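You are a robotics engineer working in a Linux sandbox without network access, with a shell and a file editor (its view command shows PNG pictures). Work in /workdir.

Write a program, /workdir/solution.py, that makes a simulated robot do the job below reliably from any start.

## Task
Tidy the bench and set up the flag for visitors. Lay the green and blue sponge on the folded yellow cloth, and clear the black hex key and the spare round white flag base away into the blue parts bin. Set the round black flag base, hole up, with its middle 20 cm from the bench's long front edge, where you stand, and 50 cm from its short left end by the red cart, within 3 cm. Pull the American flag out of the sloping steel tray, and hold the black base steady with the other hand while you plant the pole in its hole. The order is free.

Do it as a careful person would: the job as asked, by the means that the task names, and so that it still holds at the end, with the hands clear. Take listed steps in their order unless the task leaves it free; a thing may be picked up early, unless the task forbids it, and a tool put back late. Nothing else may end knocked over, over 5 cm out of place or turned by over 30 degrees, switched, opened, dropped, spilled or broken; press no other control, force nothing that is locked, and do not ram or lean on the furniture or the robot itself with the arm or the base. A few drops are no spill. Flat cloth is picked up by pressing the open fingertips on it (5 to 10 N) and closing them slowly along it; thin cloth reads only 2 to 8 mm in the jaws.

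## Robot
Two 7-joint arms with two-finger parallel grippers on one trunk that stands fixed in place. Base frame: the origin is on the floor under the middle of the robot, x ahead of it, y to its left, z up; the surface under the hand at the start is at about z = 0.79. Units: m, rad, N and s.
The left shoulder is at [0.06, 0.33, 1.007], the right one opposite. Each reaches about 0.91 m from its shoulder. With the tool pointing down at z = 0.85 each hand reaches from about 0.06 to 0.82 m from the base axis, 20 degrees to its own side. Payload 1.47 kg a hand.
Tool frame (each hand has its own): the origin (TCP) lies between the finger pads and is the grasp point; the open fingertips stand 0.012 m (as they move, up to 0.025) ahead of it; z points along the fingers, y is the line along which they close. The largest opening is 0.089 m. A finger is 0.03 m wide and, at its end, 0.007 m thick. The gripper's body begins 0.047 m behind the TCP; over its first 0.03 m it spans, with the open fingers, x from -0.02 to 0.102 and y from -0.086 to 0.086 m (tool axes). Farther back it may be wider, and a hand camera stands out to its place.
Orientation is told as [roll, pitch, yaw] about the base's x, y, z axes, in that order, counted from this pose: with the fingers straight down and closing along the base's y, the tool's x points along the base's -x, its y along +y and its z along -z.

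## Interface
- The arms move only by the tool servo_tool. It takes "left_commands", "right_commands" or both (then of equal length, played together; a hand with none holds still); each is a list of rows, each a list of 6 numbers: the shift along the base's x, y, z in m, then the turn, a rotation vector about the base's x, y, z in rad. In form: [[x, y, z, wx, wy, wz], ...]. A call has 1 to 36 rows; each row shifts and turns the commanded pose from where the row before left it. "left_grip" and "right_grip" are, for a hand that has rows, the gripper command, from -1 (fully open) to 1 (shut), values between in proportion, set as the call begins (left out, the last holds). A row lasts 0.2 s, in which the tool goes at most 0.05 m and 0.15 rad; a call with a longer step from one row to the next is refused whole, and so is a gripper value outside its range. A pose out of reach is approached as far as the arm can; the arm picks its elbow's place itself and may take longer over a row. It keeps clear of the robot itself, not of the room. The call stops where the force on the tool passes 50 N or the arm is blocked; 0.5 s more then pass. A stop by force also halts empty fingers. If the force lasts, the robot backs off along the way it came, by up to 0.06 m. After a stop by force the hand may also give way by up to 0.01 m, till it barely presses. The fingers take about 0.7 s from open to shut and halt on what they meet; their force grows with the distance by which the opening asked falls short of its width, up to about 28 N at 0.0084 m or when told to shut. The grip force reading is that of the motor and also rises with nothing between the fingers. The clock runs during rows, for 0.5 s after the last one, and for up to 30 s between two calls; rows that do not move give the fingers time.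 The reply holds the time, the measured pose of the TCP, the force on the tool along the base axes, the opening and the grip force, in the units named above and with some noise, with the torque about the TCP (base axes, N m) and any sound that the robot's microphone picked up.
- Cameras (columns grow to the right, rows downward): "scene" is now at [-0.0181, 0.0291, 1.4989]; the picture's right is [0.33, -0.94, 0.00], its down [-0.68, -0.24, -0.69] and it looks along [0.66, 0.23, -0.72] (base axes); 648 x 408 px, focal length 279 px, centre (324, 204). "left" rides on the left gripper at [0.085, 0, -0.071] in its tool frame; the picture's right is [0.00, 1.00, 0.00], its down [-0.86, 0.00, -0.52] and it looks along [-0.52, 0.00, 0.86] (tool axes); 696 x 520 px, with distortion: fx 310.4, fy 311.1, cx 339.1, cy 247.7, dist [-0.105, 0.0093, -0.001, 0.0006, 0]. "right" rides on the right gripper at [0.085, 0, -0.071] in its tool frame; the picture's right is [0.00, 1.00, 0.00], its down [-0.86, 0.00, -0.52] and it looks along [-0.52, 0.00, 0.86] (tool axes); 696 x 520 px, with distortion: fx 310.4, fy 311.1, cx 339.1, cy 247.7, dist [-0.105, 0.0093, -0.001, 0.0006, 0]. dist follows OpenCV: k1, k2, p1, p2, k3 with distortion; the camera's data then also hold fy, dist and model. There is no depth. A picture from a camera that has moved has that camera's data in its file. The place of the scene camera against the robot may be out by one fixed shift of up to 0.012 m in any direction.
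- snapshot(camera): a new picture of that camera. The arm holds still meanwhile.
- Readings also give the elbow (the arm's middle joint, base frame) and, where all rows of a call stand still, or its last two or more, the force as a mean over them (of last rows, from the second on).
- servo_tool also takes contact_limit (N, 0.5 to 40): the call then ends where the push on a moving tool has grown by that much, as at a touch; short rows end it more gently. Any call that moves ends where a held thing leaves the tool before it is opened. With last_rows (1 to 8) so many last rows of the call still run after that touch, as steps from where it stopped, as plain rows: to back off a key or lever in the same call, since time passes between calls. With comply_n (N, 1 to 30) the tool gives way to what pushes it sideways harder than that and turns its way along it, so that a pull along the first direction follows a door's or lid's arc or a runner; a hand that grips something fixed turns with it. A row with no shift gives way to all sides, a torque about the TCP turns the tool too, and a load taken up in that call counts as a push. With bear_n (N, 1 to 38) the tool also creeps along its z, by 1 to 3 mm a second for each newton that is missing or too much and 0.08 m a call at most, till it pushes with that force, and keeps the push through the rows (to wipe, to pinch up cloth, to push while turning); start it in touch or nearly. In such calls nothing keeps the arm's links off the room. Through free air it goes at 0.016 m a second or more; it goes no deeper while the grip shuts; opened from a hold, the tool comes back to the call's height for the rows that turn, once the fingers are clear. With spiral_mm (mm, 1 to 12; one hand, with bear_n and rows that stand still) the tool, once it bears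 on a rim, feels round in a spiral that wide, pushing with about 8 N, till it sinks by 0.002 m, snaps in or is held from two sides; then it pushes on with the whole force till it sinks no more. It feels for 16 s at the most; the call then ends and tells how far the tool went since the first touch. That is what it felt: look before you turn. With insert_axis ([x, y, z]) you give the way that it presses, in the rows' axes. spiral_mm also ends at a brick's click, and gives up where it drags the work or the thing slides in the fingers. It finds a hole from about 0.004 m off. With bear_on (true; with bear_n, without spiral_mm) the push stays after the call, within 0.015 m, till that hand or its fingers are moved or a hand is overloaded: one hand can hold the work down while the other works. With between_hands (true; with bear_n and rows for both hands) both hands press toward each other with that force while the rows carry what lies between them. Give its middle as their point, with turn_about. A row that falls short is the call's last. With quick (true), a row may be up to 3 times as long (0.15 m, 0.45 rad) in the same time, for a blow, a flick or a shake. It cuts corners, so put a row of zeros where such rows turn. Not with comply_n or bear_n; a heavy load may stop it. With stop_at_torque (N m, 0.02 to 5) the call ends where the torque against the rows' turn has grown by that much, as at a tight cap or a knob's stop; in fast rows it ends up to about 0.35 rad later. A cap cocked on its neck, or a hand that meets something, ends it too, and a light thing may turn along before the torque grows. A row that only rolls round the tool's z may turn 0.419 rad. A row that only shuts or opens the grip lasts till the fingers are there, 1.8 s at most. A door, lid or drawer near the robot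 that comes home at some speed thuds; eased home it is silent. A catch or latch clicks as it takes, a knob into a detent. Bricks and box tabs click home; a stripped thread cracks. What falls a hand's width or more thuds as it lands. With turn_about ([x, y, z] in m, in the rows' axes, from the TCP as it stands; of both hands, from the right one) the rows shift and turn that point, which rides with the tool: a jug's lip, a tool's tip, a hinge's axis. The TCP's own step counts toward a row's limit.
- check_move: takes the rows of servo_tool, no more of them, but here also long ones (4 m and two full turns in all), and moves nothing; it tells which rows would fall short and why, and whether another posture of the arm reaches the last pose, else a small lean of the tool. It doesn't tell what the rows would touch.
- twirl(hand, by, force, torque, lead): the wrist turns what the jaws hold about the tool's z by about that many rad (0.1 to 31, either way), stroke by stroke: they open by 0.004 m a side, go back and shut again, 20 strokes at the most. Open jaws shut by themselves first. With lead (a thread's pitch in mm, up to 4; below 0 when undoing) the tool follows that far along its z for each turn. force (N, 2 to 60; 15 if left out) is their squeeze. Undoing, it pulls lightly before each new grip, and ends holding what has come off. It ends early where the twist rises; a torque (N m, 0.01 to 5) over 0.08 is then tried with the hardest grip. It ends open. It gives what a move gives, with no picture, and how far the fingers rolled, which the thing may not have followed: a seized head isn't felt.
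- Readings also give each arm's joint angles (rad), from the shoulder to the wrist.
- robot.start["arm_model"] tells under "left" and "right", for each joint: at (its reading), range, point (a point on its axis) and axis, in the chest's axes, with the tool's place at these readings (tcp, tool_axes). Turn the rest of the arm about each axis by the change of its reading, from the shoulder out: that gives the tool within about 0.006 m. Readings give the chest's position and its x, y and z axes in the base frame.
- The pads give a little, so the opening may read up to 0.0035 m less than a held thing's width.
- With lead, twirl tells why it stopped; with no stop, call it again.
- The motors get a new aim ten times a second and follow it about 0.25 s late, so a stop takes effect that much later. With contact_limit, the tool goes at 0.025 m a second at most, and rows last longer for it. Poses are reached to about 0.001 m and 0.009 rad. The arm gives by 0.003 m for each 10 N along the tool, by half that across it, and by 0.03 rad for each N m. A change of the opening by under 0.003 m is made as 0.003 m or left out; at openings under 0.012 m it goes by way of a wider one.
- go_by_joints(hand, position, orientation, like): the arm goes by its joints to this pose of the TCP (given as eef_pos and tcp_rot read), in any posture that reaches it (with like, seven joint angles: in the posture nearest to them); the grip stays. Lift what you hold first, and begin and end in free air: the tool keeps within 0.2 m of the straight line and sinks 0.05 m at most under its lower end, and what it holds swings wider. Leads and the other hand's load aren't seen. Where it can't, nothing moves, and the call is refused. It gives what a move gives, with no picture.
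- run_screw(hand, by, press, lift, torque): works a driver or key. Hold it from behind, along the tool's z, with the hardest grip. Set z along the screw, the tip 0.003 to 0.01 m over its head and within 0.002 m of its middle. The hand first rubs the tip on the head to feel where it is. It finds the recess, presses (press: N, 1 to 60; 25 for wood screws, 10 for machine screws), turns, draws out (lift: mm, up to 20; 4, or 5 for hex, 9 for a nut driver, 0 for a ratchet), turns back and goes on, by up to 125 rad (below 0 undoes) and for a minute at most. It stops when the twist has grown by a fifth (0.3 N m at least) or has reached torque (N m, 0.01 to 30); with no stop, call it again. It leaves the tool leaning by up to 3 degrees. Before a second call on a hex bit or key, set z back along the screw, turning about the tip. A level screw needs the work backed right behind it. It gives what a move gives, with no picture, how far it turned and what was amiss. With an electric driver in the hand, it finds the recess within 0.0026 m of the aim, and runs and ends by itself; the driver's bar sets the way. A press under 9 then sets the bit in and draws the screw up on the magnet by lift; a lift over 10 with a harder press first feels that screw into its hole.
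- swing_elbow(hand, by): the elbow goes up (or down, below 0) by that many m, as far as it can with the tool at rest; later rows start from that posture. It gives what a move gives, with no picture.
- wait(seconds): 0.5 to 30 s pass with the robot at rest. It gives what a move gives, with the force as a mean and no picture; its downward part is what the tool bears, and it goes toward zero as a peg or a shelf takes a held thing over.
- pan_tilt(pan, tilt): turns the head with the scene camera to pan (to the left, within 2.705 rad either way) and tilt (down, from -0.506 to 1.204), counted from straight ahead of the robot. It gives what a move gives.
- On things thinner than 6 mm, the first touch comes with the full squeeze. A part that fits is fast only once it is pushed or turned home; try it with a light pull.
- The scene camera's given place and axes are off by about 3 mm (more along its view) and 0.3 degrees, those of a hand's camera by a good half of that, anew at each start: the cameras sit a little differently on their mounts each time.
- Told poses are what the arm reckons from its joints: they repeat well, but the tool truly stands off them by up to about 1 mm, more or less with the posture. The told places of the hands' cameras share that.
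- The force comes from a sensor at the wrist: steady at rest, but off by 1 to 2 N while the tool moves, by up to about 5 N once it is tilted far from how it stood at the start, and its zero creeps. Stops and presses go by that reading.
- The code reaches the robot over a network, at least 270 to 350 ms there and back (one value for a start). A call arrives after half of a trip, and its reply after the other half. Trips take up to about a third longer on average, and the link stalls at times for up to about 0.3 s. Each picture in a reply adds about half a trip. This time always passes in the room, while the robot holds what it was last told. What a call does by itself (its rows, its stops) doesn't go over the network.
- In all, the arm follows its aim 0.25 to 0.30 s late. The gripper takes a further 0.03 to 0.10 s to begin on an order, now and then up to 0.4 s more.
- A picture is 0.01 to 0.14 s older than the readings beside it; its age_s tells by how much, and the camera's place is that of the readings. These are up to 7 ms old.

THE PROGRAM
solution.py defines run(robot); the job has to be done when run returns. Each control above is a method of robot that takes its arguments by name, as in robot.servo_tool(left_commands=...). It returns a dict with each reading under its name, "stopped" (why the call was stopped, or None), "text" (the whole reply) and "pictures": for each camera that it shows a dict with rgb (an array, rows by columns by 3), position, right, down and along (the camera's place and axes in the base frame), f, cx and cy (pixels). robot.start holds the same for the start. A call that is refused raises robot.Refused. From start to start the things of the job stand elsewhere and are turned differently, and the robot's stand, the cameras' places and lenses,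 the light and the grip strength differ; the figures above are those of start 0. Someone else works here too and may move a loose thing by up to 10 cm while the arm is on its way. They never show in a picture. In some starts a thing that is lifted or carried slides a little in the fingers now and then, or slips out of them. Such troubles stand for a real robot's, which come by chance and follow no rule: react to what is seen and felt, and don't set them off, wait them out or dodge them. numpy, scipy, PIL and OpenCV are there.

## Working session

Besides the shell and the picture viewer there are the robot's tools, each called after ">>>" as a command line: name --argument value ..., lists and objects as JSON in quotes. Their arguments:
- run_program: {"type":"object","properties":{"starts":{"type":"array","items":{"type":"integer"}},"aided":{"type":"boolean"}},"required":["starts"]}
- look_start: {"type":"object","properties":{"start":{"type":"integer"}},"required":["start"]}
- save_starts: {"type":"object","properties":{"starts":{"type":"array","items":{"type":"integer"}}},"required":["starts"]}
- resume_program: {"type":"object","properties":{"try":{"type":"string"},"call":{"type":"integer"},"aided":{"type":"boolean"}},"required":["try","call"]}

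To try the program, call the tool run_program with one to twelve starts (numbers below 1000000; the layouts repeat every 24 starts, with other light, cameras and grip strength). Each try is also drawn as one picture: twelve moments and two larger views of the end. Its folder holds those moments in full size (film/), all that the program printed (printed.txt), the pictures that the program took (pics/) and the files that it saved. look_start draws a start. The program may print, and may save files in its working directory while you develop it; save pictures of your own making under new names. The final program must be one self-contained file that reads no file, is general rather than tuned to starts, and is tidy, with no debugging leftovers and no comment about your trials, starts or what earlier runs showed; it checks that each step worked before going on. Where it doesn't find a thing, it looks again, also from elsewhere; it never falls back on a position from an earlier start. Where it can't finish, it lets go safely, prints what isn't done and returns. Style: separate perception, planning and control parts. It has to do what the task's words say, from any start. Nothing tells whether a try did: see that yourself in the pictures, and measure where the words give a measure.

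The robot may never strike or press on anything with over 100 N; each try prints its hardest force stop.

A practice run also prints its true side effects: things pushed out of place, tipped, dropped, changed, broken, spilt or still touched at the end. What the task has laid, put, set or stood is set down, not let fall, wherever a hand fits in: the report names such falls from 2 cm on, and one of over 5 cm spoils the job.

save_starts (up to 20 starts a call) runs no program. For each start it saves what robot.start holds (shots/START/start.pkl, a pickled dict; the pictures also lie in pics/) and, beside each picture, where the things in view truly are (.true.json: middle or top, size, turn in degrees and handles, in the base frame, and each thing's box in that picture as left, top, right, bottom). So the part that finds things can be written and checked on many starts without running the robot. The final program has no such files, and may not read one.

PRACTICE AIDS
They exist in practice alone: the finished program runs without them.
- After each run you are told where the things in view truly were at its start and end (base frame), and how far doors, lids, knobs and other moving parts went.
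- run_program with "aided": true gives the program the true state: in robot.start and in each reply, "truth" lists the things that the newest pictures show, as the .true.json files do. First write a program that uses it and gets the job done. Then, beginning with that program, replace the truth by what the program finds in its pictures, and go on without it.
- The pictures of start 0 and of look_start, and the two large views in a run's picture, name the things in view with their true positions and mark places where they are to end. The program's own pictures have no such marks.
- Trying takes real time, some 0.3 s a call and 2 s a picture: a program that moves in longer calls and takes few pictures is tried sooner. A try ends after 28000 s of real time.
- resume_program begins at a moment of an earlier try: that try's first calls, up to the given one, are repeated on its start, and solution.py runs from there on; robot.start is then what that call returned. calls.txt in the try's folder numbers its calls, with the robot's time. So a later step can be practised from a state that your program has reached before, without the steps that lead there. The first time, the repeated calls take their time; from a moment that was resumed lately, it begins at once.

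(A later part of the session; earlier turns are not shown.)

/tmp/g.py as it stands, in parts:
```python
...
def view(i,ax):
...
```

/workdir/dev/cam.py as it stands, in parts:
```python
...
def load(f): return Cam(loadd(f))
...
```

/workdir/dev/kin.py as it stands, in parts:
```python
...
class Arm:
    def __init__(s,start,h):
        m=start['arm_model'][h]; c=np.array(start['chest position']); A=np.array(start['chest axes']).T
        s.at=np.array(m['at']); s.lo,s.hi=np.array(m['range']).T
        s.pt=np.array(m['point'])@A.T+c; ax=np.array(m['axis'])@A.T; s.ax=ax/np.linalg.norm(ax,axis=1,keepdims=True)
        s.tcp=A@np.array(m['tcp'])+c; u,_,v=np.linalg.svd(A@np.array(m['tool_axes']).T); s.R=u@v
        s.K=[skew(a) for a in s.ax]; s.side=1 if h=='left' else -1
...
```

View /tmp/a.png

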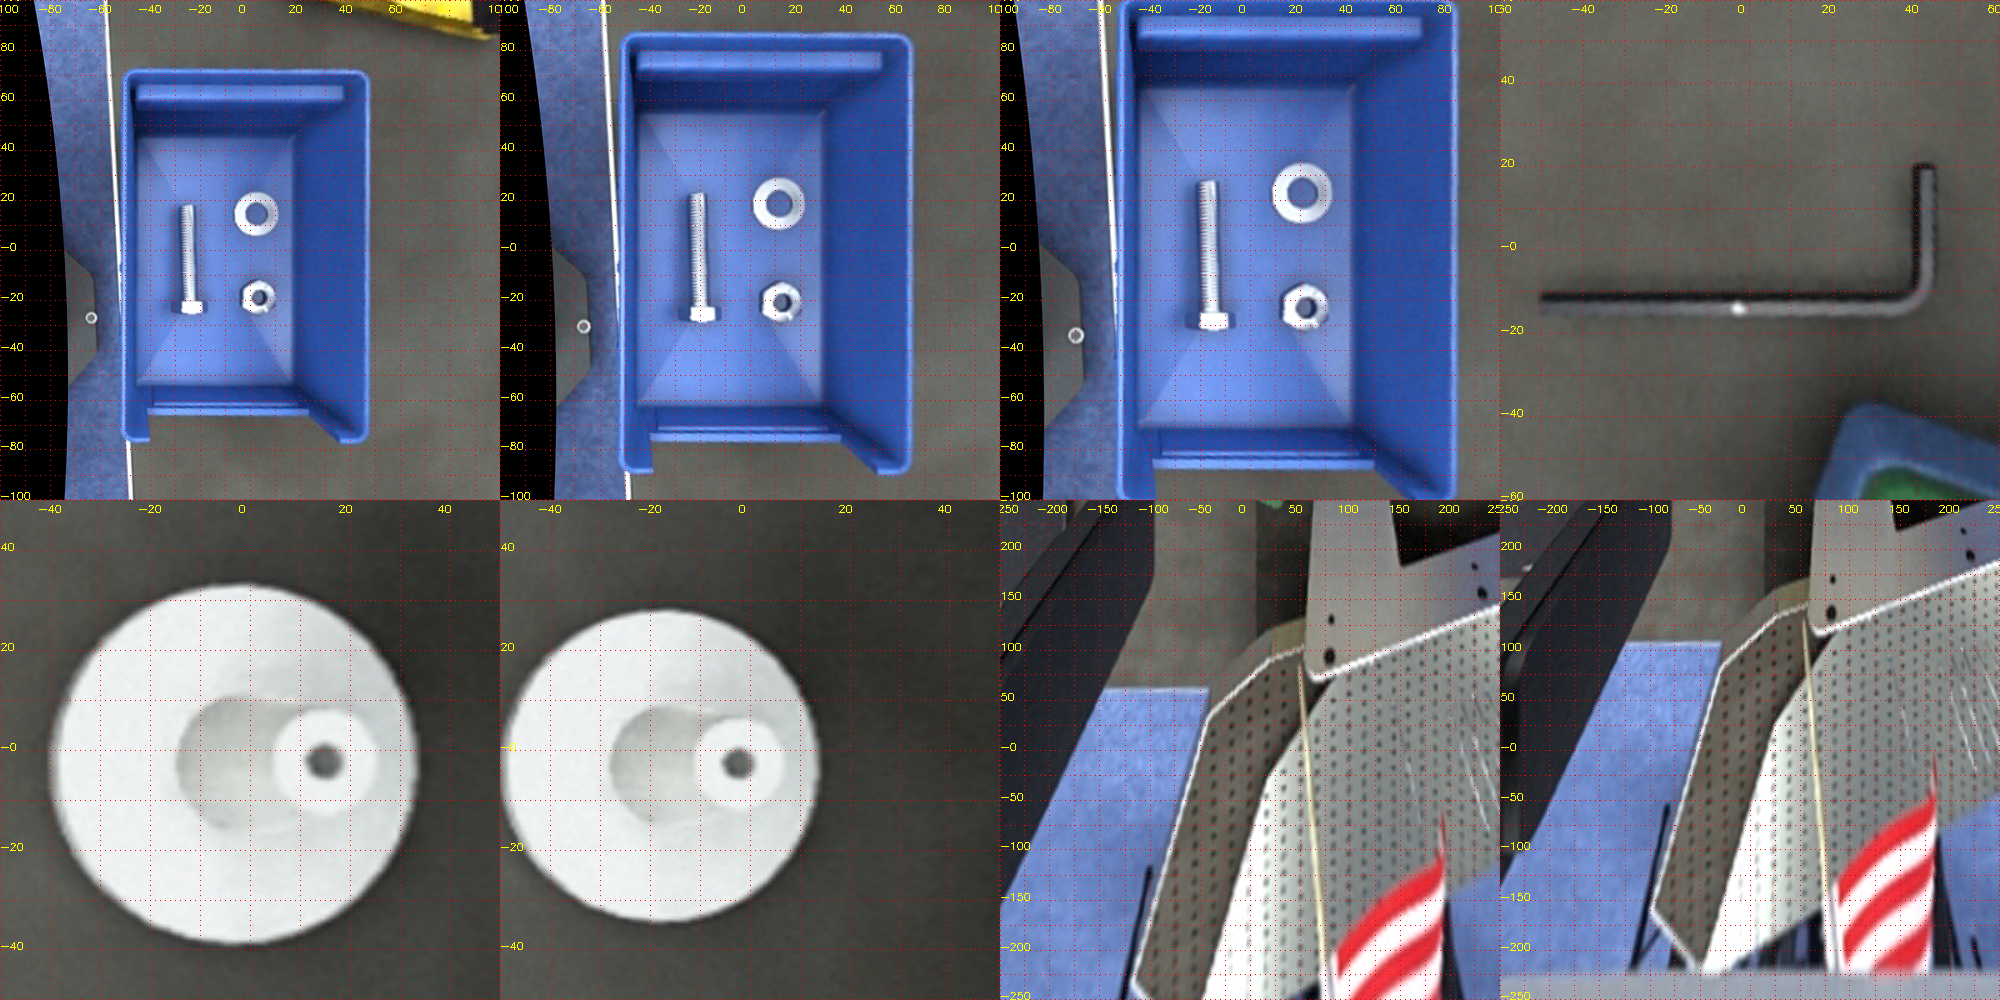

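```bash
mkdir -p /workdir/src && cd /workdir/src && cat > p1_shapes.py <<'EOF'
"""Tidy the bench and plant the flag with a two-armed robot.

The parts, in order: shapes (sizes of the things, the furniture and the hands), perception
(pictures to places), planning (places to arm postures and paths), control (guarded moves)
and the job itself. Lengths are in m, angles in rad, forces in N, all in the base frame.
"""
import heapq
import itertools
from dataclasses import dataclass, field, replace

import cv2
import numpy as np
from scipy.spatial import ConvexHull
from scipy.spatial.transform import Rotation

# ======================================================================================
# Shapes
# ======================================================================================

BENCH_Z = 0.79
BENCH_DEPTH, BENCH_LENGTH = 0.76, 1.38
GOAL_ON_BENCH = (0.20, -0.50)

SPONGE = (0.089, 0.060, 0.032)
CLOTH = (0.136, 0.136, 0.018)
BIN = (0.150, 0.100, 0.065)
BLOCK = (0.055, 0.075, 0.027)
SCALE = (0.215, 0.165, 0.022)
PIN_HEIGHT = 0.105
KEY_LONG, KEY_SHORT, KEY_THICK = 0.0925, 0.0335, 0.005
DISC_RADIUS, DISC_THICK = 0.036, 0.005
BOSS_RADIUS, BOSS_HEIGHT = 0.009, 0.032
HOLE_DEPTH = 0.025
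POLE_LENGTH, POLE_BARE, POLE_RADIUS = 0.278, 0.151, 0.0025
FULL_OPENING = 0.089

UP = np.array([0.0, 0.0, 1.0])
TOOL_DOWN = np.diag([-1.0, 1.0, -1.0])
SIDES = ("left", "right")


def unit(v):
    v = np.asarray(v, float)
    return v / np.linalg.norm(v, axis=-1, keepdims=True)


def turn(vector):
    return Rotation.from_rotvec(vector).as_matrix()


def turn_between(start, end):
    """Rotation vector that takes the axes `start` to the axes `end`."""
    return Rotation.from_matrix(end @ np.swapaxes(start, -1, -2)).as_rotvec()


def align(a, b):
    """Shortest rotation that takes the direction a to the direction b."""
    axis = np.cross(a, b)
    size = np.linalg.norm(axis)
    return turn(axis / size * np.arctan2(size, a @ b)) if size > 1e-9 else np.eye(3)


def heading(angle):
    return np.array([np.cos(angle), np.sin(angle), 0.0])


def wrap(angle, period=2 * np.pi):
    return (angle + period / 2) % period - period / 2


def tool_axes(yaw, pitch=0.0, roll=0.0):
    """Fingers down, the camera behind them along the heading yaw; pitch swings them ahead."""
    return turn(UP * yaw) @ turn([0, -pitch, 0]) @ turn([roll, 0, 0]) @ TOOL_DOWN


def box(xs, ys, zs):
    return np.array(list(itertools.product(xs, ys, zs)), float)


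def block(size):
    return box((-size[0] / 2, size[0] / 2), (-size[1] / 2, size[1] / 2), (0, size[2]))


def ring(radius, z, count=12):
    a = np.arange(count) * 2 * np.pi / count
    return np.c_[radius * np.cos(a), radius * np.sin(a), np.full(count, z)]


def half_spaces(points):
    return np.unique(ConvexHull(points).equations.round(5), axis=0)


@dataclass
class Place:
    """Where a thing lies: the point under its middle, its turn, and how well it was seen."""
    point: np.ndarray
    yaw: float = 0.0
    quality: float = 1.0
    form: object = None

    def to_base(self, local):
        return np.asarray(local, float) @ turn(UP * self.yaw).T + self.point

    def to_local(self, points):
        return (np.asarray(points, float) - self.point) @ turn(UP * self.yaw)

    def distance(self, other):
        return float(np.linalg.norm((self.point - other.point)[:2]))


# Convex parts in each thing's own frame. The bin's low front wall is at its +x end.
BIN_WALLS = [box((-0.075, 0.075), (0.045, 0.050), (0, BIN[2])),
             box((-0.075, 0.075), (-0.050, -0.045), (0, BIN[2])),
             box((-0.075, -0.061), (-0.050, 0.050), (0, BIN[2])),
             box((0.069, 0.075), (-0.050, 0.050), (0, 0.035))]
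BASE_PARTS = [np.vstack([ring(DISC_RADIUS, 0), ring(DISC_RADIUS, DISC_THICK + 0.002)]),
              np.vstack([ring(0.013, DISC_THICK, 8), ring(BOSS_RADIUS, BOSS_HEIGHT, 8)])]
PARTS = {"sponge": [block(SPONGE)], "cloth": [block(CLOTH)], "bin": BIN_WALLS,
         "white": BASE_PARTS, "black": BASE_PARTS, "scale": [block(SCALE)],
         "block": [block(BLOCK), box((0.006, 0.028), (-0.036, 0.036), (0, PIN_HEIGHT))]}

# Fixed furniture in the bench's frame: the origin is its front left corner, x runs from
# the front edge to the back and y to the left, so the top lies at negative y.
TRAY = [np.vstack([box((0.440, 0.78), (-0.285,), (0, 0.205)),
                   box((0.440, 0.78), (0.135,), (0, 0.095))]),
        np.array([(x, y, z + dz) for dz in (0, 0.038) for x, y, z in (
            (0.441, -0.27, 0.143), (0.443, -0.317, 0.156), (0.487, -0.375, 0.171),
            (0.71, -0.44, 0.190), (0.78, -0.39, 0.176), (0.78, -0.27, 0.143))])]
SURROUNDS = [box((0.50, 0.78), (-0.2, 0.135), (0, 0.25)),
             box((0.35, 0.85), (0.0, 0.45), (0, 0.06)),
             box((0.35, 0.78), (-1.20, -0.88), (0, 0.13)),
             box((0.22, 0.78), (-1.45, -1.17), (0, 0.33))]
TRAY_FRONT = np.array([0.466, -0.281, 0.171])


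def fingertip(opening):
    """How far the fingertips stand ahead of the TCP."""
    return float(np.interp(opening, (0, 0.022, 0.044, 0.067, 0.089),
                           (0.0245, 0.0252, 0.0235, 0.0194, 0.0123)))


def finger_spheres(opening):
    tip, half = fingertip(opening), opening / 2
    spheres = []
    for s in (-1, 1):
        spheres += [(x, s * (half + 0.003), tip - 0.004, 0.004) for x in (-0.011, 0, 0.011)]
        spheres += [(x, s * (half + 0.006), tip - back, 0.007)
                    for x in (-0.008, 0.008) for back in (0.015, 0.030)]
    return np.array(spheres)


def palm_spheres(opening):
    """Links, body, camera and flange of a hand, as rows of x, y, z and radius."""
    tip = fingertip(opening)
    joint = np.array([opening / 2 + 0.009, tip - 0.044])
    knuckle = np.array([np.interp(opening, (0, 0.044, 0.089), (0.045, 0.064, 0.078)),
                        tip - np.interp(opening, (0, 0.044, 0.089), (0.064, 0.071, 0.077))])
    links = [joint + t * (knuckle - joint) for t in (0, 0.33, 0.67, 1)]
    spheres = [(0, s * y, z, 0.009) for s in (-1, 1) for y, z in links]
    spheres += [(x, y, -0.058, 0.012) for x in (-0.009, 0.019) for y in np.linspace(-0.04, 0.04, 5)]
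    spheres += [(0.004, y, -0.078, 0.029) for y in (-0.026, 0, 0.026)]
    spheres += [(0.001, y, z, r) for y in (-0.014, 0.014) for z, r in ((-0.105, 0.035), (-0.135, 0.038))]
    spheres += [(0, 0, -0.175, 0.044), (0, 0.046, -0.162, 0.013), (0, -0.046, -0.162, 0.013),
                (-0.042, 0, -0.091, 0.018), (-0.042, 0, -0.108, 0.018),
                (0.055, 0, -0.107, 0.009), (0.091, 0, -0.080, 0.019)]
    return np.array(spheres)


def carry(spheres, point, axes):
    """Spheres given in a tool's frame, in the base frame."""
    return np.c_[spheres[:, :3] @ axes.T + point, spheres[:, 3]]


EOF
cat > p2_perception.py <<'EOF'
# ======================================================================================
# Perception
# ======================================================================================

class View:
    """One picture with its camera, and which of its pixels nothing is known to hide."""
    COARSE = 4

    def __init__(self, picture, spheres=(), solids=()):
        self.rgb = np.asarray(picture["rgb"], np.float32)
        self.position = np.asarray(picture["position"], float)
        u, _, vt = np.linalg.svd(np.array([picture[k] for k in ("right", "down", "along")], float))
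        self.axes = u @ vt
        self.focal = np.array([picture["f"], picture.get("fy", picture["f"])], float)
        self.centre = np.array([picture["cx"], picture["cy"]], float)
        self.dist = np.array(picture.get("dist", np.zeros(5)), float)
        rows, cols = (np.arange(n // self.COARSE) * self.COARSE + 1.5 for n in self.rgb.shape[:2])
        self.coarse_rays = self.rays(np.stack(np.meshgrid(cols, rows), -1))
        self.clear = np.ones(self.coarse_rays.shape[:2], bool)
        self.hide(spheres, solids)
        self.tone = None

    def distort(self, xy):
        k1, k2, p1, p2, k3 = self.dist
        x, y = xy[..., 0], xy[..., 1]
        r2 = x * x + y * y
        gain = 1 + r2 * (k1 + r2 * (k2 + r2 * k3))
        return np.stack([x * gain + 2 * p1 * x * y + p2 * (r2 + 2 * x * x),
                         y * gain + p1 * (r2 + 2 * y * y) + 2 * p2 * x * y], -1)

    def rays(self, pixels):
        seen = (np.asarray(pixels, float) - self.centre) / self.focal
        xy = seen.copy()
        for _ in range(15):
            xy += seen - self.distort(xy)
        return unit(np.concatenate([xy, np.ones_like(xy[..., :1])], -1) @ self.axes)

    def project(self, points):
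        local = (np.asarray(points, float) - self.position) @ self.axes.T
        xy = np.clip(local[..., :2] / np.maximum(local[..., 2:], 1e-3), -3, 3)
        pixels = self.distort(xy) * self.focal + self.centre
        return np.where(local[..., 2:] > 1e-3, pixels, -1e3)

    def cast(self, points, z):
        """Where the lines of sight through these points meet the level z."""
        sight = np.asarray(points, float) - self.position
        return self.position + sight * (z - self.position[2]) / np.minimum(sight[..., 2:], -1e-4)

    def hide(self, spheres=(), solids=()):
        for sphere in spheres:
            to = sphere[:3] - self.position
            if to @ to > sphere[3] ** 2:
                self.clear &= self.coarse_rays @ to < np.sqrt(to @ to - sphere[3] ** 2)
        for planes in solids:
            rate = self.coarse_rays @ planes[:, :3].T + 1e-9
            hit = -(planes[:, :3] @ self.position + planes[:, 3]) / rate
            enter = np.where(rate < 0, hit, 0).max(-1)
            self.clear &= enter > np.where(rate > 0, hit, np.inf).min(-1)

    def balance(self, on_bench):
        """Sets tone: log brightness, redness and blueness of each pixel against the bench."""
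        tone = np.log(self.rgb + 8)
        tone = np.stack([tone.mean(-1), tone[..., 0] - tone[..., 1], tone[..., 2] - tone[..., 1]], -1)
        small = cv2.resize(tone, self.clear.shape[::-1], interpolation=cv2.INTER_AREA)
        grey = (self.clear & (np.abs(small[..., 1] - 0.02) < 0.16) & (np.abs(small[..., 2] + 0.08) < 0.2)
                & (small[..., 0] < np.log(185)))
        top = grey & on_bench(self.cast(self.position + self.coarse_rays, BENCH_Z))
        chosen = top if top.sum() > 150 else grey
        self.tone = tone - (np.median(small[chosen], axis=0) if chosen.any() else np.float32((4.6, 0, -0.08)))
        return self

    def sample(self, points):
        """Tone at a sheet (rows, columns, 3) of points, and which of them are in sight."""
        pixels = self.project(points).astype(np.float32)
        tone = cv2.remap(self.tone, pixels, None, cv2.INTER_LINEAR, borderMode=cv2.BORDER_REPLICATE)
        clear = cv2.remap(self.clear.astype(np.uint8), (pixels - 1.5) / self.COARSE, None, cv2.INTER_NEAREST)
        return tone, clear > 0

    def sees(self, points):
        return float(self.sample(np.reshape(points, (1, -1, 3)))[1].mean())


class Plan:
    """A picture laid onto a level plane: rows run along the base's x, columns along its y."""

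    def __init__(self, view, area, z, step):
        self.view, self.z, self.step = view, z, step
        self.origin = np.asarray(area[0][:2], float)
        xs, ys = (np.arange(area[0][i], area[1][i], step) for i in (0, 1))
        self.points = np.stack(np.broadcast_arrays(xs[:, None], ys[None, :], z), -1)
        tone, self.clear = view.sample(self.points)
        self.light, self.red, self.blue = (np.ascontiguousarray(tone[..., i]) for i in range(3))

    def cells(self, points):
        return (np.asarray(points)[..., :2] - self.origin) / self.step

    def read(self, layer, points, outside=np.nan):
        """Interpolated values of a layer at any array of points."""
        cells = self.cells(points).astype(np.float32)
        flat = cells.reshape(-1, 2)[:, ::-1]
        padded = np.pad(flat, ((0, -len(flat) % 1024), (0, 0))).reshape(-1, 1024, 2)
        values = cv2.remap(layer.astype(np.float32), padded, None, cv2.INTER_LINEAR, borderValue=outside)
        return values.ravel()[:len(flat)].reshape(cells.shape[:-1])

    def outline(self, parts):
        """Mask of what the convex parts cover, seen from the camera."""
        mask = np.zeros(self.clear.shape, np.uint8)
        for part in parts:
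            cells = np.clip(self.cells(self.view.cast(part, self.z))[:, ::-1], -3000, 3000)
            cv2.fillConvexPoly(mask, cv2.convexHull(np.round(cells * 16).astype(np.int32)), 1, shift=4)
        return mask > 0

    def blobs(self, mask, least_area):
        """Middles of the patches of a mask, the largest first."""
        mask = cv2.morphologyEx(mask.astype(np.uint8), cv2.MORPH_OPEN, np.ones((3, 3), np.uint8))
        _, _, stats, middles = cv2.connectedComponentsWithStats(mask)
        order = 1 + np.argsort(-stats[1:, cv2.CC_STAT_AREA])
        return [np.r_[self.origin + middles[i][::-1] * self.step, self.z] for i in order
                if stats[i, cv2.CC_STAT_AREA] * self.step ** 2 >= least_area]


def around(point, reach):
    return np.asarray(point[:2]) - reach, np.asarray(point[:2]) + reach


def ramp(values, low, high):
    return np.clip((values - low) / (high - low), 0, 1)


def climb(score, start, steps, halvings):
    """Pattern search for the highest score."""
    best, steps = np.array(start, float), np.array(steps, float)
    top = score(best)
    for _ in range(halvings + 1):
        for _ in range(25):
            tries = best + np.vstack([np.diag(steps), -np.diag(steps)])
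            scores = [score(t) for t in tries]
            if max(scores) <= top:
                break
            best, top = tries[int(np.argmax(scores))], max(scores)
        steps /= 2
    return best, top


def on_top(bench, points, margin=0.0):
    local = bench.to_local(points)
    return ((local[..., 0] > margin) & (local[..., 0] < BENCH_DEPTH - margin)
            & (local[..., 1] < -margin) & (local[..., 1] > margin - BENCH_LENGTH))


def work_area(bench):
    corners = bench.to_base(box((-0.07, 0.74), (0.07, -1.0), (0,)))
    return corners.min(0)[:2], corners.max(0)[:2]


def find_bench(views):
    """The bench's front left corner and its turn, from where its grey top gives way to floor."""
    plans = [Plan(view, ((0.0, -0.7), (1.0, 1.15)), BENCH_Z, 0.002) for view in views]
    rims = []
    for plan in plans:
        red, blue = (cv2.blur(layer, (3, 3)) for layer in (plan.red, plan.blue))
        top = (np.abs(red) < 0.09) & (np.abs(blue) < 0.12) & (np.abs(plan.light) < 0.6) & plan.clear
        rims.append((plan, top, ((blue > 0.2) | (red > 0.3)) & plan.clear))

    def edge_points(outward):
        shift = tuple(int(n) for n in -np.array(outward))
        found = []
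        for plan, top, beyond in rims:
            inside = np.all([np.roll(top, [-k * n for n in shift], (0, 1)) for k in (4, 8, 14, 22)], 0)
            outside = np.all([np.roll(beyond, [k * n for n in shift], (0, 1)) for k in (1, 3, 5)], 0)
            found.append(plan.points[inside & outside & ~beyond][:, :2])
        return np.vstack(found)

    def strongest_line(points, angles):
        bins = np.arange(-1.5, 1.5, 0.002)
        votes = [np.convolve(np.histogram(points @ heading(a)[:2], bins)[0], np.ones(5), "same") for a in angles]
        i, j = np.unravel_index(np.argmax(votes), np.shape(votes))
        offsets = points @ heading(angles[i])[:2]
        near = np.abs(offsets - bins[j]) < 0.008
        return angles[i], offsets[near]

    yaw, front = strongest_line(edge_points((-1, 0)), np.radians(np.arange(-20, 20.1, 0.25)))
    _, left = strongest_line(edge_points((0, 1)), [yaw + np.pi / 2])
    if len(front) < 100 or len(left) < 50:
        return None
    corner = (np.median(front) + 0.002) * heading(yaw) + (np.median(left) - 0.002) * heading(yaw + np.pi / 2)
    return Place(corner + UP * BENCH_Z, yaw)


def is_yellow(plan):
    return (plan.blue < -0.2) & (plan.light > 0.25) & (plan.red < -0.2 * plan.blue - 0.02) & (plan.red > -0.3)


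def is_wood(plan):
    return (plan.blue < -0.14) & (plan.red > -0.1 * plan.blue) & (plan.red < 0.55) & (plan.light > -0.35)


def is_green(plan):
    return (plan.red < -0.22) & (plan.blue < 0.0)


def is_foam(plan):
    return (plan.red < -0.22) & (plan.blue >= 0.0) & (plan.blue < -1.25 * plan.red - 0.02)


def is_blue(plan):
    return plan.blue > 0.3


def is_flag_red(plan):
    return plan.red > 0.55


def fit_outline(view, seed, parts, evidence, yaws, z=BENCH_Z):
    """Lays a shape on the evidence (1 for, -1 against, 0 unknown) near a seed point."""
    size = max(np.linalg.norm(part[:, :2], axis=1).max() for part in parts)
    height = max(part[:, 2].max() for part in parts)
    plan = Plan(view, around(seed, size + height + 0.04), z + height / 2, 0.0015)
    votes = evidence(plan) * plan.clear

    def mask(state):
        place = Place(np.r_[state[:2], z], state[2])
        return plan.outline([place.to_base(part) for part in parts])

    def score(state):
        return float(votes[mask(state)].sum())

    rough = sorted(((score((*seed[:2], yaw)), yaw) for yaw in yaws), reverse=True)
    fits = [climb(score, (*seed[:2], yaw), (0.008, 0.008, 0.1), 3) for _, yaw in rough[:4]]
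    state = max(fits, key=lambda fit: fit[1])[0]
    inside = mask(state)
    rim = (cv2.dilate(inside.astype(np.uint8), np.ones((13, 13), np.uint8)) > 0) & ~inside
    agree, against = (votes[inside] > 0).sum(), (votes[inside] < 0).sum() + (votes[rim] > 0).sum()
    in_sight = min(1.0, 1.5 * (votes[inside] != 0).mean()) if inside.any() else 0.0
    return Place(np.r_[state[:2], z], state[2], in_sight * agree / max(agree + against, 1))


def find_coloured(view, bench, area, colour, least_area, parts, evidence, yaws, z=BENCH_Z):
    height = max(part[:, 2].max() for part in parts)
    plan = Plan(view, area, z + height / 2, 0.003)
    seeds = plan.blobs(colour(plan) & plan.clear & on_top(bench, view.cast(plan.points, BENCH_Z)), least_area)
    fits = [fit_outline(view, seed, parts, evidence, yaws, z) for seed in seeds[:3]]
    return max(fits, key=lambda place: place.quality, default=None)


def find_cloth(view, bench, area):
    def evidence(plan):
        return is_yellow(plan) * 1.0 - ~(is_yellow(plan) | is_green(plan) | is_foam(plan))
    return find_coloured(view, bench, area, is_yellow, 0.003, PARTS["cloth"], evidence, np.arange(6) * np.pi / 12)


def find_bin(view, bench, area):
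    def evidence(plan):
        over_floor = ~on_top(bench, view.cast(plan.points, BENCH_Z), 0.004)
        unsure = (over_floor & is_blue(plan) & (plan.blue < 0.56)) | is_foam(plan) | (plan.light > 0.55)
        return np.where(unsure, 0.0, is_blue(plan) * 2.0 - 1)
    parts = BIN_WALLS + [box((-0.07, 0.07), (-0.045, 0.045), (0, 0.005))]
    return find_coloured(view, bench, area, lambda plan: is_blue(plan) & ~is_foam(plan), 0.004,
                         parts, evidence, np.arange(24) * np.pi / 12)


def find_block(view, bench, area):
    return find_coloured(view, bench, area, is_wood, 0.002, PARTS["block"][:1],
                         lambda plan: is_wood(plan) * 2.0 - 1, bench.yaw + np.array([-0.2, 0, 0.2]))


def find_scale(view, bench, area):
    def slate(plan):
        return (cv2.blur(plan.blue - 0.3 * plan.light, (3, 3)) > 0.1) & (plan.blue < 0.3) & (plan.red > -0.15)
    return find_coloured(view, bench, area, slate, 0.012, PARTS["scale"],
                         lambda plan: slate(plan) * 2.0 - 1, bench.yaw + np.array([-0.15, 0, 0.15]))


def find_sponge(view, bench, area, z=BENCH_Z):
    """The sponge on any of its faces; form holds its length, width and height as it lies."""
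    def colour(plan):
        return is_green(plan) | is_foam(plan)

    best = None
    for size in (SPONGE, (SPONGE[0], SPONGE[2], SPONGE[1]), (SPONGE[1], SPONGE[2], SPONGE[0])):
        place = find_coloured(view, bench, area, colour, 0.0012, [block(size)],
                              lambda plan: colour(plan) * 2.0 - 1, np.arange(12) * np.pi / 12, z)
        if place is None:
            return None
        if best is None or place.quality > best.quality + 0.03:
            best = replace(place, form=size)
        if best.quality > 0.85:
            break
    return best


def find_disc(view, bench, area, strength, contrast, z=BENCH_Z):
    """A flag base: a circle along which `strength` is greater inside than outside."""
    plan = Plan(view, area, z + DISC_THICK / 2, 0.001 if np.ptp(area, axis=0).max() < 0.4 else 0.0015)
    layer = np.where(plan.clear, cv2.blur(strength(plan), (3, 3)), np.nan)
    circle = ring(1, 0, 32)[:, :2]

    def rim_steps(centres, inner, outer):
        inside, outside = (plan.read(layer, centres[..., None, :] + r * circle) for r in (inner, outer))
        return (inside - outside) / contrast

    def score(centres):
        steps = np.clip(rim_steps(centres, DISC_RADIUS - 0.004, DISC_RADIUS + 0.006), -1, 1)
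        return np.nansum(steps, -1) / np.maximum(np.isfinite(steps).sum(-1), 24)

    def sharpness(centre):
        return np.nansum(np.clip(rim_steps(centre, DISC_RADIUS - 0.0018, DISC_RADIUS + 0.0018), -1, 2))

    filled = cv2.blur(np.nan_to_num(np.minimum(layer, 2 * contrast)), (int(0.04 / plan.step),) * 2)
    centres = plan.points[::2, ::2][((filled > 0.3 * contrast) & on_top(bench, plan.points))[::2, ::2]][:, :2]
    if not len(centres):
        return None
    centre, _ = climb(sharpness, centres[np.argmax(score(centres))], (0.002, 0.002), 3)
    return Place(np.r_[centre, z], 0.0, float(score(centre)))


def darkness(plan):
    colourful = (np.abs(plan.red) > 0.2) | (np.abs(plan.blue - 0.05) > 0.27)
    return np.where(colourful, -0.1, 2.5 * plan.blue - plan.light)


def whiteness(plan):
    return plan.light - 1.5 * (np.abs(plan.blue - 0.07) + np.abs(plan.red))


def find_black_base(view, bench, area, z=BENCH_Z):
    return find_disc(view, bench, area, darkness, 0.2, z)


def find_white_base(view, bench, area, z=BENCH_Z):
    return find_disc(view, bench, area, whiteness, 0.4, z)


def find_key(view, bench, area, z=BENCH_Z):
    """The hex key as a dark L. Its place is the middle of the long arm, with yaw toward the
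    bend; form is 1 where the short arm turns left and -1 where it turns right."""
    plan = Plan(view, area, z + KEY_THICK / 2, 0.001)
    layer = cv2.blur(1.5 * np.clip(plan.blue, -0.15, 0.15) - plan.light, (3, 3))
    thin = cv2.morphologyEx(layer, cv2.MORPH_TOPHAT, cv2.getStructuringElement(cv2.MORPH_ELLIPSE, (13, 13)))
    layer = np.where(plan.clear, layer, np.nan)
    half = KEY_LONG / 2
    stations = np.array([(a, 0) for a in np.linspace(0.004 - half, half - 0.012, 10)]
                        + [(half, b) for b in (0.012, 0.020, KEY_SHORT - 0.005)]
                        + [(-half - 0.009, 0), (half + 0.011, 0), (half, KEY_SHORT + 0.009), (half, -0.011)])
    across = 0.0065 * np.array([(0, 1)] * 10 + [(1, 0)] * 3 + [(0, 1)] * 2 + [(1, 0)] * 2)
    probes = np.stack([stations, stations + across, stations - across])

    def ridges(centres, yaw, hand):
        offsets = (probes * (1, hand)) @ turn(UP * yaw)[:2, :2].T
        values = plan.read(layer, centres[..., None, None, :] + offsets)
        return np.nan_to_num(values[..., 0, :] - np.maximum(values[..., 1, :], values[..., 2, :]))

    def score(centres, yaw, hand, full=0.16):
        r = np.clip(ridges(centres, yaw, hand) / full, -0.5, 1)
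        return 0.6 * r[..., :10].mean(-1) + 0.4 * r[..., 10:13].mean(-1) - 0.4 * np.maximum(r[..., 13:], 0).mean(-1)

    crest = (thin > 0.12) & (thin >= cv2.dilate(thin, np.ones((3, 3), np.uint8)) * 0.97)
    centres = plan.points[crest & plan.clear & on_top(bench, plan.points, 0.005)][:, :2]
    if not len(centres):
        return None
    centres = centres[np.unique(np.round(centres / 0.002), axis=0, return_index=True)[1]]
    centres = centres[np.argsort(-plan.read(thin, centres))[:2500]]
    leads = []
    for yaw, hand in itertools.product(np.radians(np.arange(0, 360, 4)), (1, -1)):
        scores = score(centres, yaw, hand)
        leads.append((scores.max(), *centres[np.argmax(scores)], yaw, hand))
    found = []
    for _, x, y, yaw, hand in sorted(leads, reverse=True)[:5]:
        state, _ = climb(lambda s: score(s[:2], s[2], hand, 0.6), (x, y, yaw), (0.002, 0.002, 0.03), 2)
        found.append(Place(np.r_[state[:2], z], state[2], float(score(state[:2], state[2], hand)), hand))
    return max(found, key=lambda place: place.quality)


FINDERS = {"cloth": find_cloth, "bin": find_bin, "block": find_block, "scale": find_scale,
           "sponge": find_sponge, "white": find_white_base, "black": find_black_base, "key": find_key}


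EOF
cat > ../dev/test_start.py <<'EOF'
import sys,json,pickle,time
exec(open('/workdir/src/p1_shapes.py').read()+open('/workdir/src/p2_perception.py').read())
np.set_printoptions(precision=1,suppress=True,linewidth=200)
def truth(s):
    T={}
    for c in ['scene','left','right']:
        for t in json.load(open(f'/workdir/shots/{s}/pics/000_{c}.true.json'))['things']:
            n=t['name']
            if n=='flag desk stand': n='white' if t['centre'][1]-[u for u in json.load(open(f'/workdir/shots/{s}/pics/000_left.true.json'))['things'] if u['name']=='demo bench'][0]['top'][1]>.38 else 'black'
            T[{'folded cleaning cloth':'cloth','parts bin':'bin','hex key':'key','pin block':'block'}.get(n,n)]=t
    return T
names=sys.argv[1].split(',')
for s in range(12):
    st=pickle.load(open(f'/workdir/shots/{s}/start.pkl','rb')); T=truth(s)
    sp=np.vstack([carry(np.vstack([finger_spheres(.089),palm_spheres(.089)[:-2]])+[0,0,0,.004],np.array(st[h+'_eef_pos']),Rotation.from_euler('xyz',st[h+'_tcp_rot']).as_matrix()@TOOL_DOWN) for h in SIDES])
    V={c:View(st['pictures'][c],sp).balance(lambda p:(p[...,0]>.42)&(p[...,0]<.7)&(abs(p[...,1])<.4)) for c in('left','right','scene')}
    t0=time.time(); b=find_bench([V['left'],V['right']]); tb=T['demo bench']['top']
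    print(s,'bench',(b.point[:2]-[tb[0]-.38,tb[1]+.69])*1e3,round(np.degrees(b.yaw),2),round(time.time()-t0,2))
    for c,v in V.items():
        v.hide(solids=[half_spaces(b.to_base(p)) for p in TRAY]); v.balance(lambda p:on_top(b,p,.01)); out=''
        for n in names:
            t0=time.time(); f=FINDERS[n](v,b,work_area(b)); dt=time.time()-t0
            if f is None: out+=f' | {n} None'; continue
            t=T.get(n); e=''
            if t:
                c0=np.array(t['centre'][:2]); ey=''
                if n=='key': c0=c0+.0155*heading(np.radians(t['yaw']-90))[:2]-.001*heading(np.radians(t['yaw']))[:2]; ey=f"{np.degrees(wrap(f.yaw-np.radians(t['yaw']))):.0f} {f.form}"
                if n=='bin': ey=f"{np.degrees(wrap(f.yaw-np.radians(t['yaw']-90))):.0f}"
                if n=='sponge':
                    C=np.array(t['corners']); d=max([C[1]-C[0],C[2]-C[1]],key=lambda d:np.hypot(*d[:2])); ey=f"{np.degrees(wrap(f.yaw-np.arctan2(d[1],d[0]),np.pi)):.0f} {f.form[2]}"
                e=f'{(f.point[:2]-c0)*1e3} {ey}'
            else: e=f'{b.to_local(f.point)[:2]*1e3} {np.degrees(f.yaw):.0f}'
            out+=f' | {n} q{f.quality:.2f} {e} {dt:.1f}s'
        print('   ',c[:1],out)
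EOF
python3 ../dev/test_start.py cloth,bin,sponge,white,black,key
```

```text
0 bench [0.7 2. ] -0.25 0.26
    l  | cloth q0.87 [-5.7 -2.5]  0.1s | bin q0.93 [-2.  -7.8] 0 0.1s | sponge q0.84 [ 4.2 -4.7] -7 0.032 0.2s | white q1.00 [-2.  -3.2]  0.1s | black q0.96 [-4.5 -1.5]  0.2s | key q1.00 [-3.9 -2.1] 1 1 1.0s
    r  | cloth q0.81 [-7.7 -9.4]  0.1s | bin q0.94 [-1.6 -3. ] -1 0.1s | sponge q0.91 [3.6 3.1] 1 0.032 0.1s | white q1.00 [-2.7 -5.5]  0.1s | black q0.88 [-5.2 -4. ]  0.2s | key q0.96 [-6.4 -6.6] 1 1 1.1s
    s  | cloth q0.82 [1.1 4.6]  0.1s | bin q0.95 [4.3 0.2] -1 0.1s | sponge q0.91 [16.9  2. ] -5 0.032 0.0s | white q1.00 [11.  2.]  0.1s | black q0.94 [ 3.5 -2.2]  0.2s | key q0.91 [-288.4  -97.6] 90 1 1.0s
1 bench [4.9 3.7] -0.5 0.2
    l  | cloth q0.88 [-3.6 -2.7]  0.0s | bin q0.95 [-4.6 -0.2] 0 0.1s | sponge q0.87 [ 2.4 -4. ] -2 0.032 0.0s | white q1.00 [ 0.2 -1.7]  0.1s | black q0.97 [-5.5 -0.2]  0.1s | key q1.00 [-5.6 -0.3] 1 1 0.8s
    r  | cloth q0.78 [  3.4 -11.3]  0.1s | bin q0.97 [-0.7 -3.9] 0 0.1s | sponge q0.86 [ 8.7 -3.3] 2 0.032 0.0s | white q0.98 [ 3.7 -5. ]  0.1s | black q0.97 [-1.5 -5. ]  0.2s | key q0.99 [-0.1 -7.3] -1 1 1.1s
    s  | cloth q0.86 [ 1.4 15.1]  0.0s | bin q0.96 [5.8 4.3] 0 0.1s | sponge q0.90 [18.4 11.9] 1 0.032 0.0s | white q1.00 [11.2 16.3]  0.1s | black q0.89 [4.5 8.5]  0.2s | key q0.99 [ 3.9 12.7] 2 1 1.2s
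2 bench [-4.  2.] 0.0 0.23
    l  | cloth q0.84 [-5.3 -2. ]  0.1s | bin q0.95 [-2.7  1. ] 0 0.1s | sponge q0.88 [-0.7  0.4] 1 0.032 0.0s | white q1.00 [-5.7  0.5]  0.1s | black q0.99 [-6.2  1.3]  0.2s | key q1.00 [-8.5 -0.1] 0 1 1.1s
    r  | cloth q0.76 [ 2.3 -5.7]  0.1s | bin q0.91 [ 2.6 -4.7] -1 0.1s | sponge q0.32 [ 5.3 11.3] 89 0.032 0.2s | white q0.95 [ 2.3 -5. ]  0.1s | black q0.99 [ 0.3 -4. ]  0.1s | key q1.00 [-0.  -7.1] -1 1 1.1s
    s  | cloth q0.79 [-3.3  6.4]  0.1s | bin q0.93 [ 3.5 11.3] 1 0.1s | sponge q0.83 [15.8 12.4] -3 0.032 0.2s | white q0.95 [ 4.8 12.8]  0.1s | black q0.92 [2.8 6.3]  0.2s | key q1.00 [2.  9.9] 0 1 1.6s
3 bench [0.2 3.4] -0.25 0.23
    l  | cloth q0.87 [-4.6 -0.5]  0.1s | bin q0.94 [-1.2  1.1] -2 0.1s | sponge q0.88 [4.2 0.8] 0 0.032 0.1s | white q1.00 [-0.2  1.2]  0.1s | black q0.90 [-3.2  4.7]  0.2s | key q1.00 [-3.4  3.2] -0 1 1.3s
    r  | cloth q0.81 [-5.4 -5.2]  0.1s | bin q0.97 [-3.2 -2.1] -1 0.1s | sponge q0.85 [-1.1 -1.8] 4 0.032 0.1s | white q1.00 [-4.7 -3.1]  0.1s | black q0.95 [-5.9 -2.1]  0.2s | key q1.00 [-6.9 -4.3] 0 1 1.2s
    s  | cloth q0.86 [ 1.2 -3.9]  0.0s | bin q0.95 [ 6.5 -9.9] 0 0.1s | sponge q0.92 [21.4 -4. ] -0 0.032 0.0s | white q1.00 [10.8 -3.1]  0.1s | black q0.93 [ 9.1 -8.1]  0.1s | key q0.84 [   5.1 -215.8] -12 -1 1.1s
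4 bench [1.7 0.7] -0.25 0.21
    l  | cloth q0.87 [ 0.8 -4.8]  0.0s | bin q0.94 [ 1.9 -4.1] 0 0.1s | sponge q0.83 [ 6.9 -6.6] 2 0.032 0.1s | white q1.00 [ 3.6 -3.8]  0.1s | black q0.85 [ 1.4 -3.5]  0.1s | key q0.91 [-0.1 -5.4] 2 1 0.9s
    r  | cloth None | bin None | sponge q0.74 [ 4.9 12.4] -10 0.032 0.1s | white q0.57 [  40.9 -576.8]  0.1s | black q0.99 [-3.9  1.7]  0.1s | key q0.81 [ 107.9 -113.9] -177 1 0.5s
    s  | cloth q0.76 [3.8 7.8]  0.0s | bin q0.94 [7.4 5.5] -1 0.1s | sponge q0.85 [19.3  4.7] -10 0.032 0.0s | white q0.94 [11.4  6.7]  0.1s | black q0.81 [ 120.1 -235.5]  0.1s | key q0.93 [ 123.9 -143.9] -175 -1 1.0s
5 bench [5.6 2.9] -0.25 0.2
    l  | cloth q0.84 [ 3.1 -6.2]  0.1s | bin q0.94 [ 0.  -0.2] 0 0.1s | sponge q0.86 [-0.2  0.2] -0 0.032 0.0s | white q1.00 [-1.3 -1.3]  0.1s | black q0.80 [-3.5  1.2]  0.2s | key q0.94 [-3.  -2.8] 0 1 0.9s
    r  | cloth None | bin q0.35 [1.6 1.9] -0 0.2s | sponge q0.70 [ 4.6 -0.6] 8 0.032 0.2s | white q0.42 [ 289.2 -788.8]  0.1s | black q1.00 [ 0.5 -6.3]  0.2s | key q0.89 [ 368.5 -335.8] -48 -1 0.8s
    s  | cloth q0.82 [15.8 15.3]  0.0s | bin q0.94 [ 9.2 10.7] -1 0.1s | sponge q0.83 [22.1 10.1] -3 0.032 0.1s | white q0.99 [14. 14.]  0.1s | black q0.67 [ 102.5 -224. ]  0.2s | key q0.99 [ 8.5 12.7] 0 1 1.3s
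6 bench [-1.2  1.1] -0.25 0.19
    l  | cloth q0.84 [-3.  -4.4]  0.0s | bin q0.95 [-5.3 -4.7] -179 0.1s | sponge q0.88 [-11.   -0.3] -4 0.06 0.1s | white q1.00 [-4.1 -2.2]  0.1s | black q0.98 [-5.1  1.3]  0.1s | key q0.94 [-5.1  1.1] 0 1 0.8s
    r  | cloth q0.78 [-0.4 -6. ]  0.0s | bin q0.94 [-4.  -2.1] 1 0.1s | sponge q0.89 [0.2 1. ] -2 0.032 0.0s | white q0.75 [-5.9 -2.4]  0.1s | black q0.87 [-7.1 -1.9]  0.2s | key q0.76 [-163.1  -56.4] -35 1 1.0s
    s  | cloth q0.83 [3.4 5.7]  0.0s | bin q0.95 [6.8 3.3] 1 0.1s | sponge q0.92 [16.1  8.2] -1 0.032 0.0s | white q1.00 [11.6  9.8]  0.1s | black q0.79 [ 135.1 -173.2]  0.2s | key q0.84 [102.9 -70.4] -16 1 1.0s
7 bench [2. 8.] 0.0 0.23
    l  | cloth q0.87 [-6.4 -1.1]  0.1s | bin q0.93 [-1.3 -3.7] 0 0.2s | sponge q0.90 [ 0.4 -4. ] 2 0.032 0.1s | white q1.00 [-0.7  0.8]  0.1s | black q0.55 [ 146. -432.]  0.2s | key q0.99 [-5.5 -0.4] 2 1 1.0s
    r  | cloth q0.80 [ 0.8 -2.8]  0.1s | bin q0.96 [ 3.1 -1.4] 0 0.2s | sponge q0.92 [ 6.1 -0.6] -1 0.032 0.1s | white q1.00 [7.3 3.8]  0.1s | black q0.73 [ 2.5 -0.7]  0.2s | key q0.99 [ 1.5 -1.4] 1 1 1.2s
    s  | cloth q0.89 [ 4.3 12.2]  0.1s | bin q0.94 [10.7  3.2] 3 0.2s | sponge q0.88 [5.3 2.5] 1 0.06 0.1s | white q0.96 [21.8 19. ]  0.1s | black q0.72 [13.5  4. ]  0.2s | key q0.85 [  -6.5 -193.4] -87 -1 0.8s
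8 bench [-2.  2.] 0.0 0.15
    l  | cloth q0.88 [-6.3 -2.8]  0.0s | bin q0.92 [-1.5 -3.3] -0 0.1s | sponge q0.61 [10.9 -4.3] 0 0.032 0.1s | white q1.00 [-5.2 -1. ]  0.1s | black q0.97 [-7.   3.5]  0.1s | key q0.82 [-337.2 -314.9] 27 1 0.6s
    r  | cloth q0.79 [1. 0.]  0.0s | bin q0.96 [-1.2 -1.1] -0 0.1s | sponge q0.84 [ 1.3 -1.2] -3 0.032 0.1s | white q0.96 [-1.5 -2. ]  0.1s | black q0.96 [-3. -1.]  0.1s | key q0.92 [-361.7 -169.4] 24 1 0.7s
    s  | cloth q0.89 [ 5.5 11.9]  0.0s | bin q0.96 [6.8 4.7] -0 0.1s | sponge q0.84 [21.2  5.1] -10 0.032 0.1s | white q1.00 [13.5 13. ]  0.1s | black q0.99 [6.5 7. ]  0.1s | key q0.83 [-302.2 -152.4] -157 -1 0.7s
9 bench [1.3 4.6] -0.25 0.15
    l  | cloth q0.85 [-1.6 -3.9]  0.0s | bin q0.94 [-2.2 -0.4] -1 0.1s | sponge q0.87 [ 5.7 -4.8] 1 0.032 0.0s | white q1.00 [-0.3 -1.4]  0.1s | black q0.93 [-4.3  0.4]  0.1s | key q1.00 [-3.6 -1.6] 0 1 0.7s
    r  | cloth q0.79 [ 3.8 -5.9]  0.0s | bin q0.94 [1.8 0.7] -1 0.1s | sponge q0.85 [5.2 0.9] 1 0.032 0.0s | white q0.99 [4.  3.1]  0.1s | black q0.96 [-1.3  1.6]  0.1s | key q0.92 [ 0.9 -1.1] 1 1 0.9s
    s  | cloth q0.82 [11.3  7.6]  0.0s | bin q0.96 [11.9 -0. ] -1 0.1s | sponge q0.90 [24.8  6.3] -1 0.032 0.0s | white q1.00 [13.2  7.4]  0.1s | black q0.80 [11.7  3.6]  0.2s | key q1.00 [7.4 6.9] 1 1 1.0s
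10 bench [1.4 2.9] -0.25 0.14
    l  | cloth q0.85 [-2.5 -8.6]  0.0s | bin q0.91 [ 0.1 -8.3] -0 0.1s | sponge q0.86 [ 7.2 -5.1] -4 0.032 0.0s | white q1.00 [ 1.  -5.8]  0.1s | black q0.63 [  71.  -205.3]  0.1s | key q0.97 [-1.5 -2.8] -0 1 0.8s
    r  | cloth q0.72 [ -4.4 -11.4]  0.1s | bin q0.93 [-0.9 -2.9] -1 0.1s | sponge q0.91 [11.4  5.5] 1 0.032 0.1s | white q0.39 [-217.2   90.7]  0.1s | black q0.94 [-3.7 -1.5]  0.1s | key q0.92 [-4.  -5.3] 0 1 0.8s
    s  | cloth q0.84 [12.7  4.2]  0.0s | bin q0.96 [14.7 -0.1] -180 0.1s | sponge q0.93 [34.9  6.2] 0 0.032 0.0s | white q1.00 [22.   5.7]  0.1s | black q0.85 [12.8 -3.3]  0.2s | key q0.83 [-59.5 -48.8] -96 1 1.0s
11 bench [-2.  8.] 0.0 0.15
    l  | cloth q0.89 [-1.9 -1.3]  0.0s | bin q0.92 [ 0.2 -1.4] -1 0.1s | sponge q0.88 [ 3.2 -4.7] -1 0.032 0.0s | white q1.00 [-0.7 -0.5]  0.1s | black q1.00 [-3.2  0.2]  0.1s | key q0.97 [-3.   0.6] 0 1 0.9s
    r  | cloth q0.84 [-2.7  0.2]  0.1s | bin q0.97 [-3.2  2.2] 0 0.1s | sponge q0.94 [ 1.1 -0.1] 0 0.032 0.1s | white q1.00 [-1.5  4.5]  0.1s | black q0.91 [-3.7  2. ]  0.2s | key q0.91 [-293.  -174.4] -81 -1 1.0s
    s  | cloth q0.84 [5.9 6.2]  0.1s | bin q0.96 [11.6 -3.6] 0 0.1s | sponge q0.92 [19. -5.] 2 0.032 0.1s | white q1.00 [12.8  6.2]  0.1s | black q0.82 [9.  1.7]  0.2s | key q0.88 [11.5  1.6] -0 1 1.3s
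```

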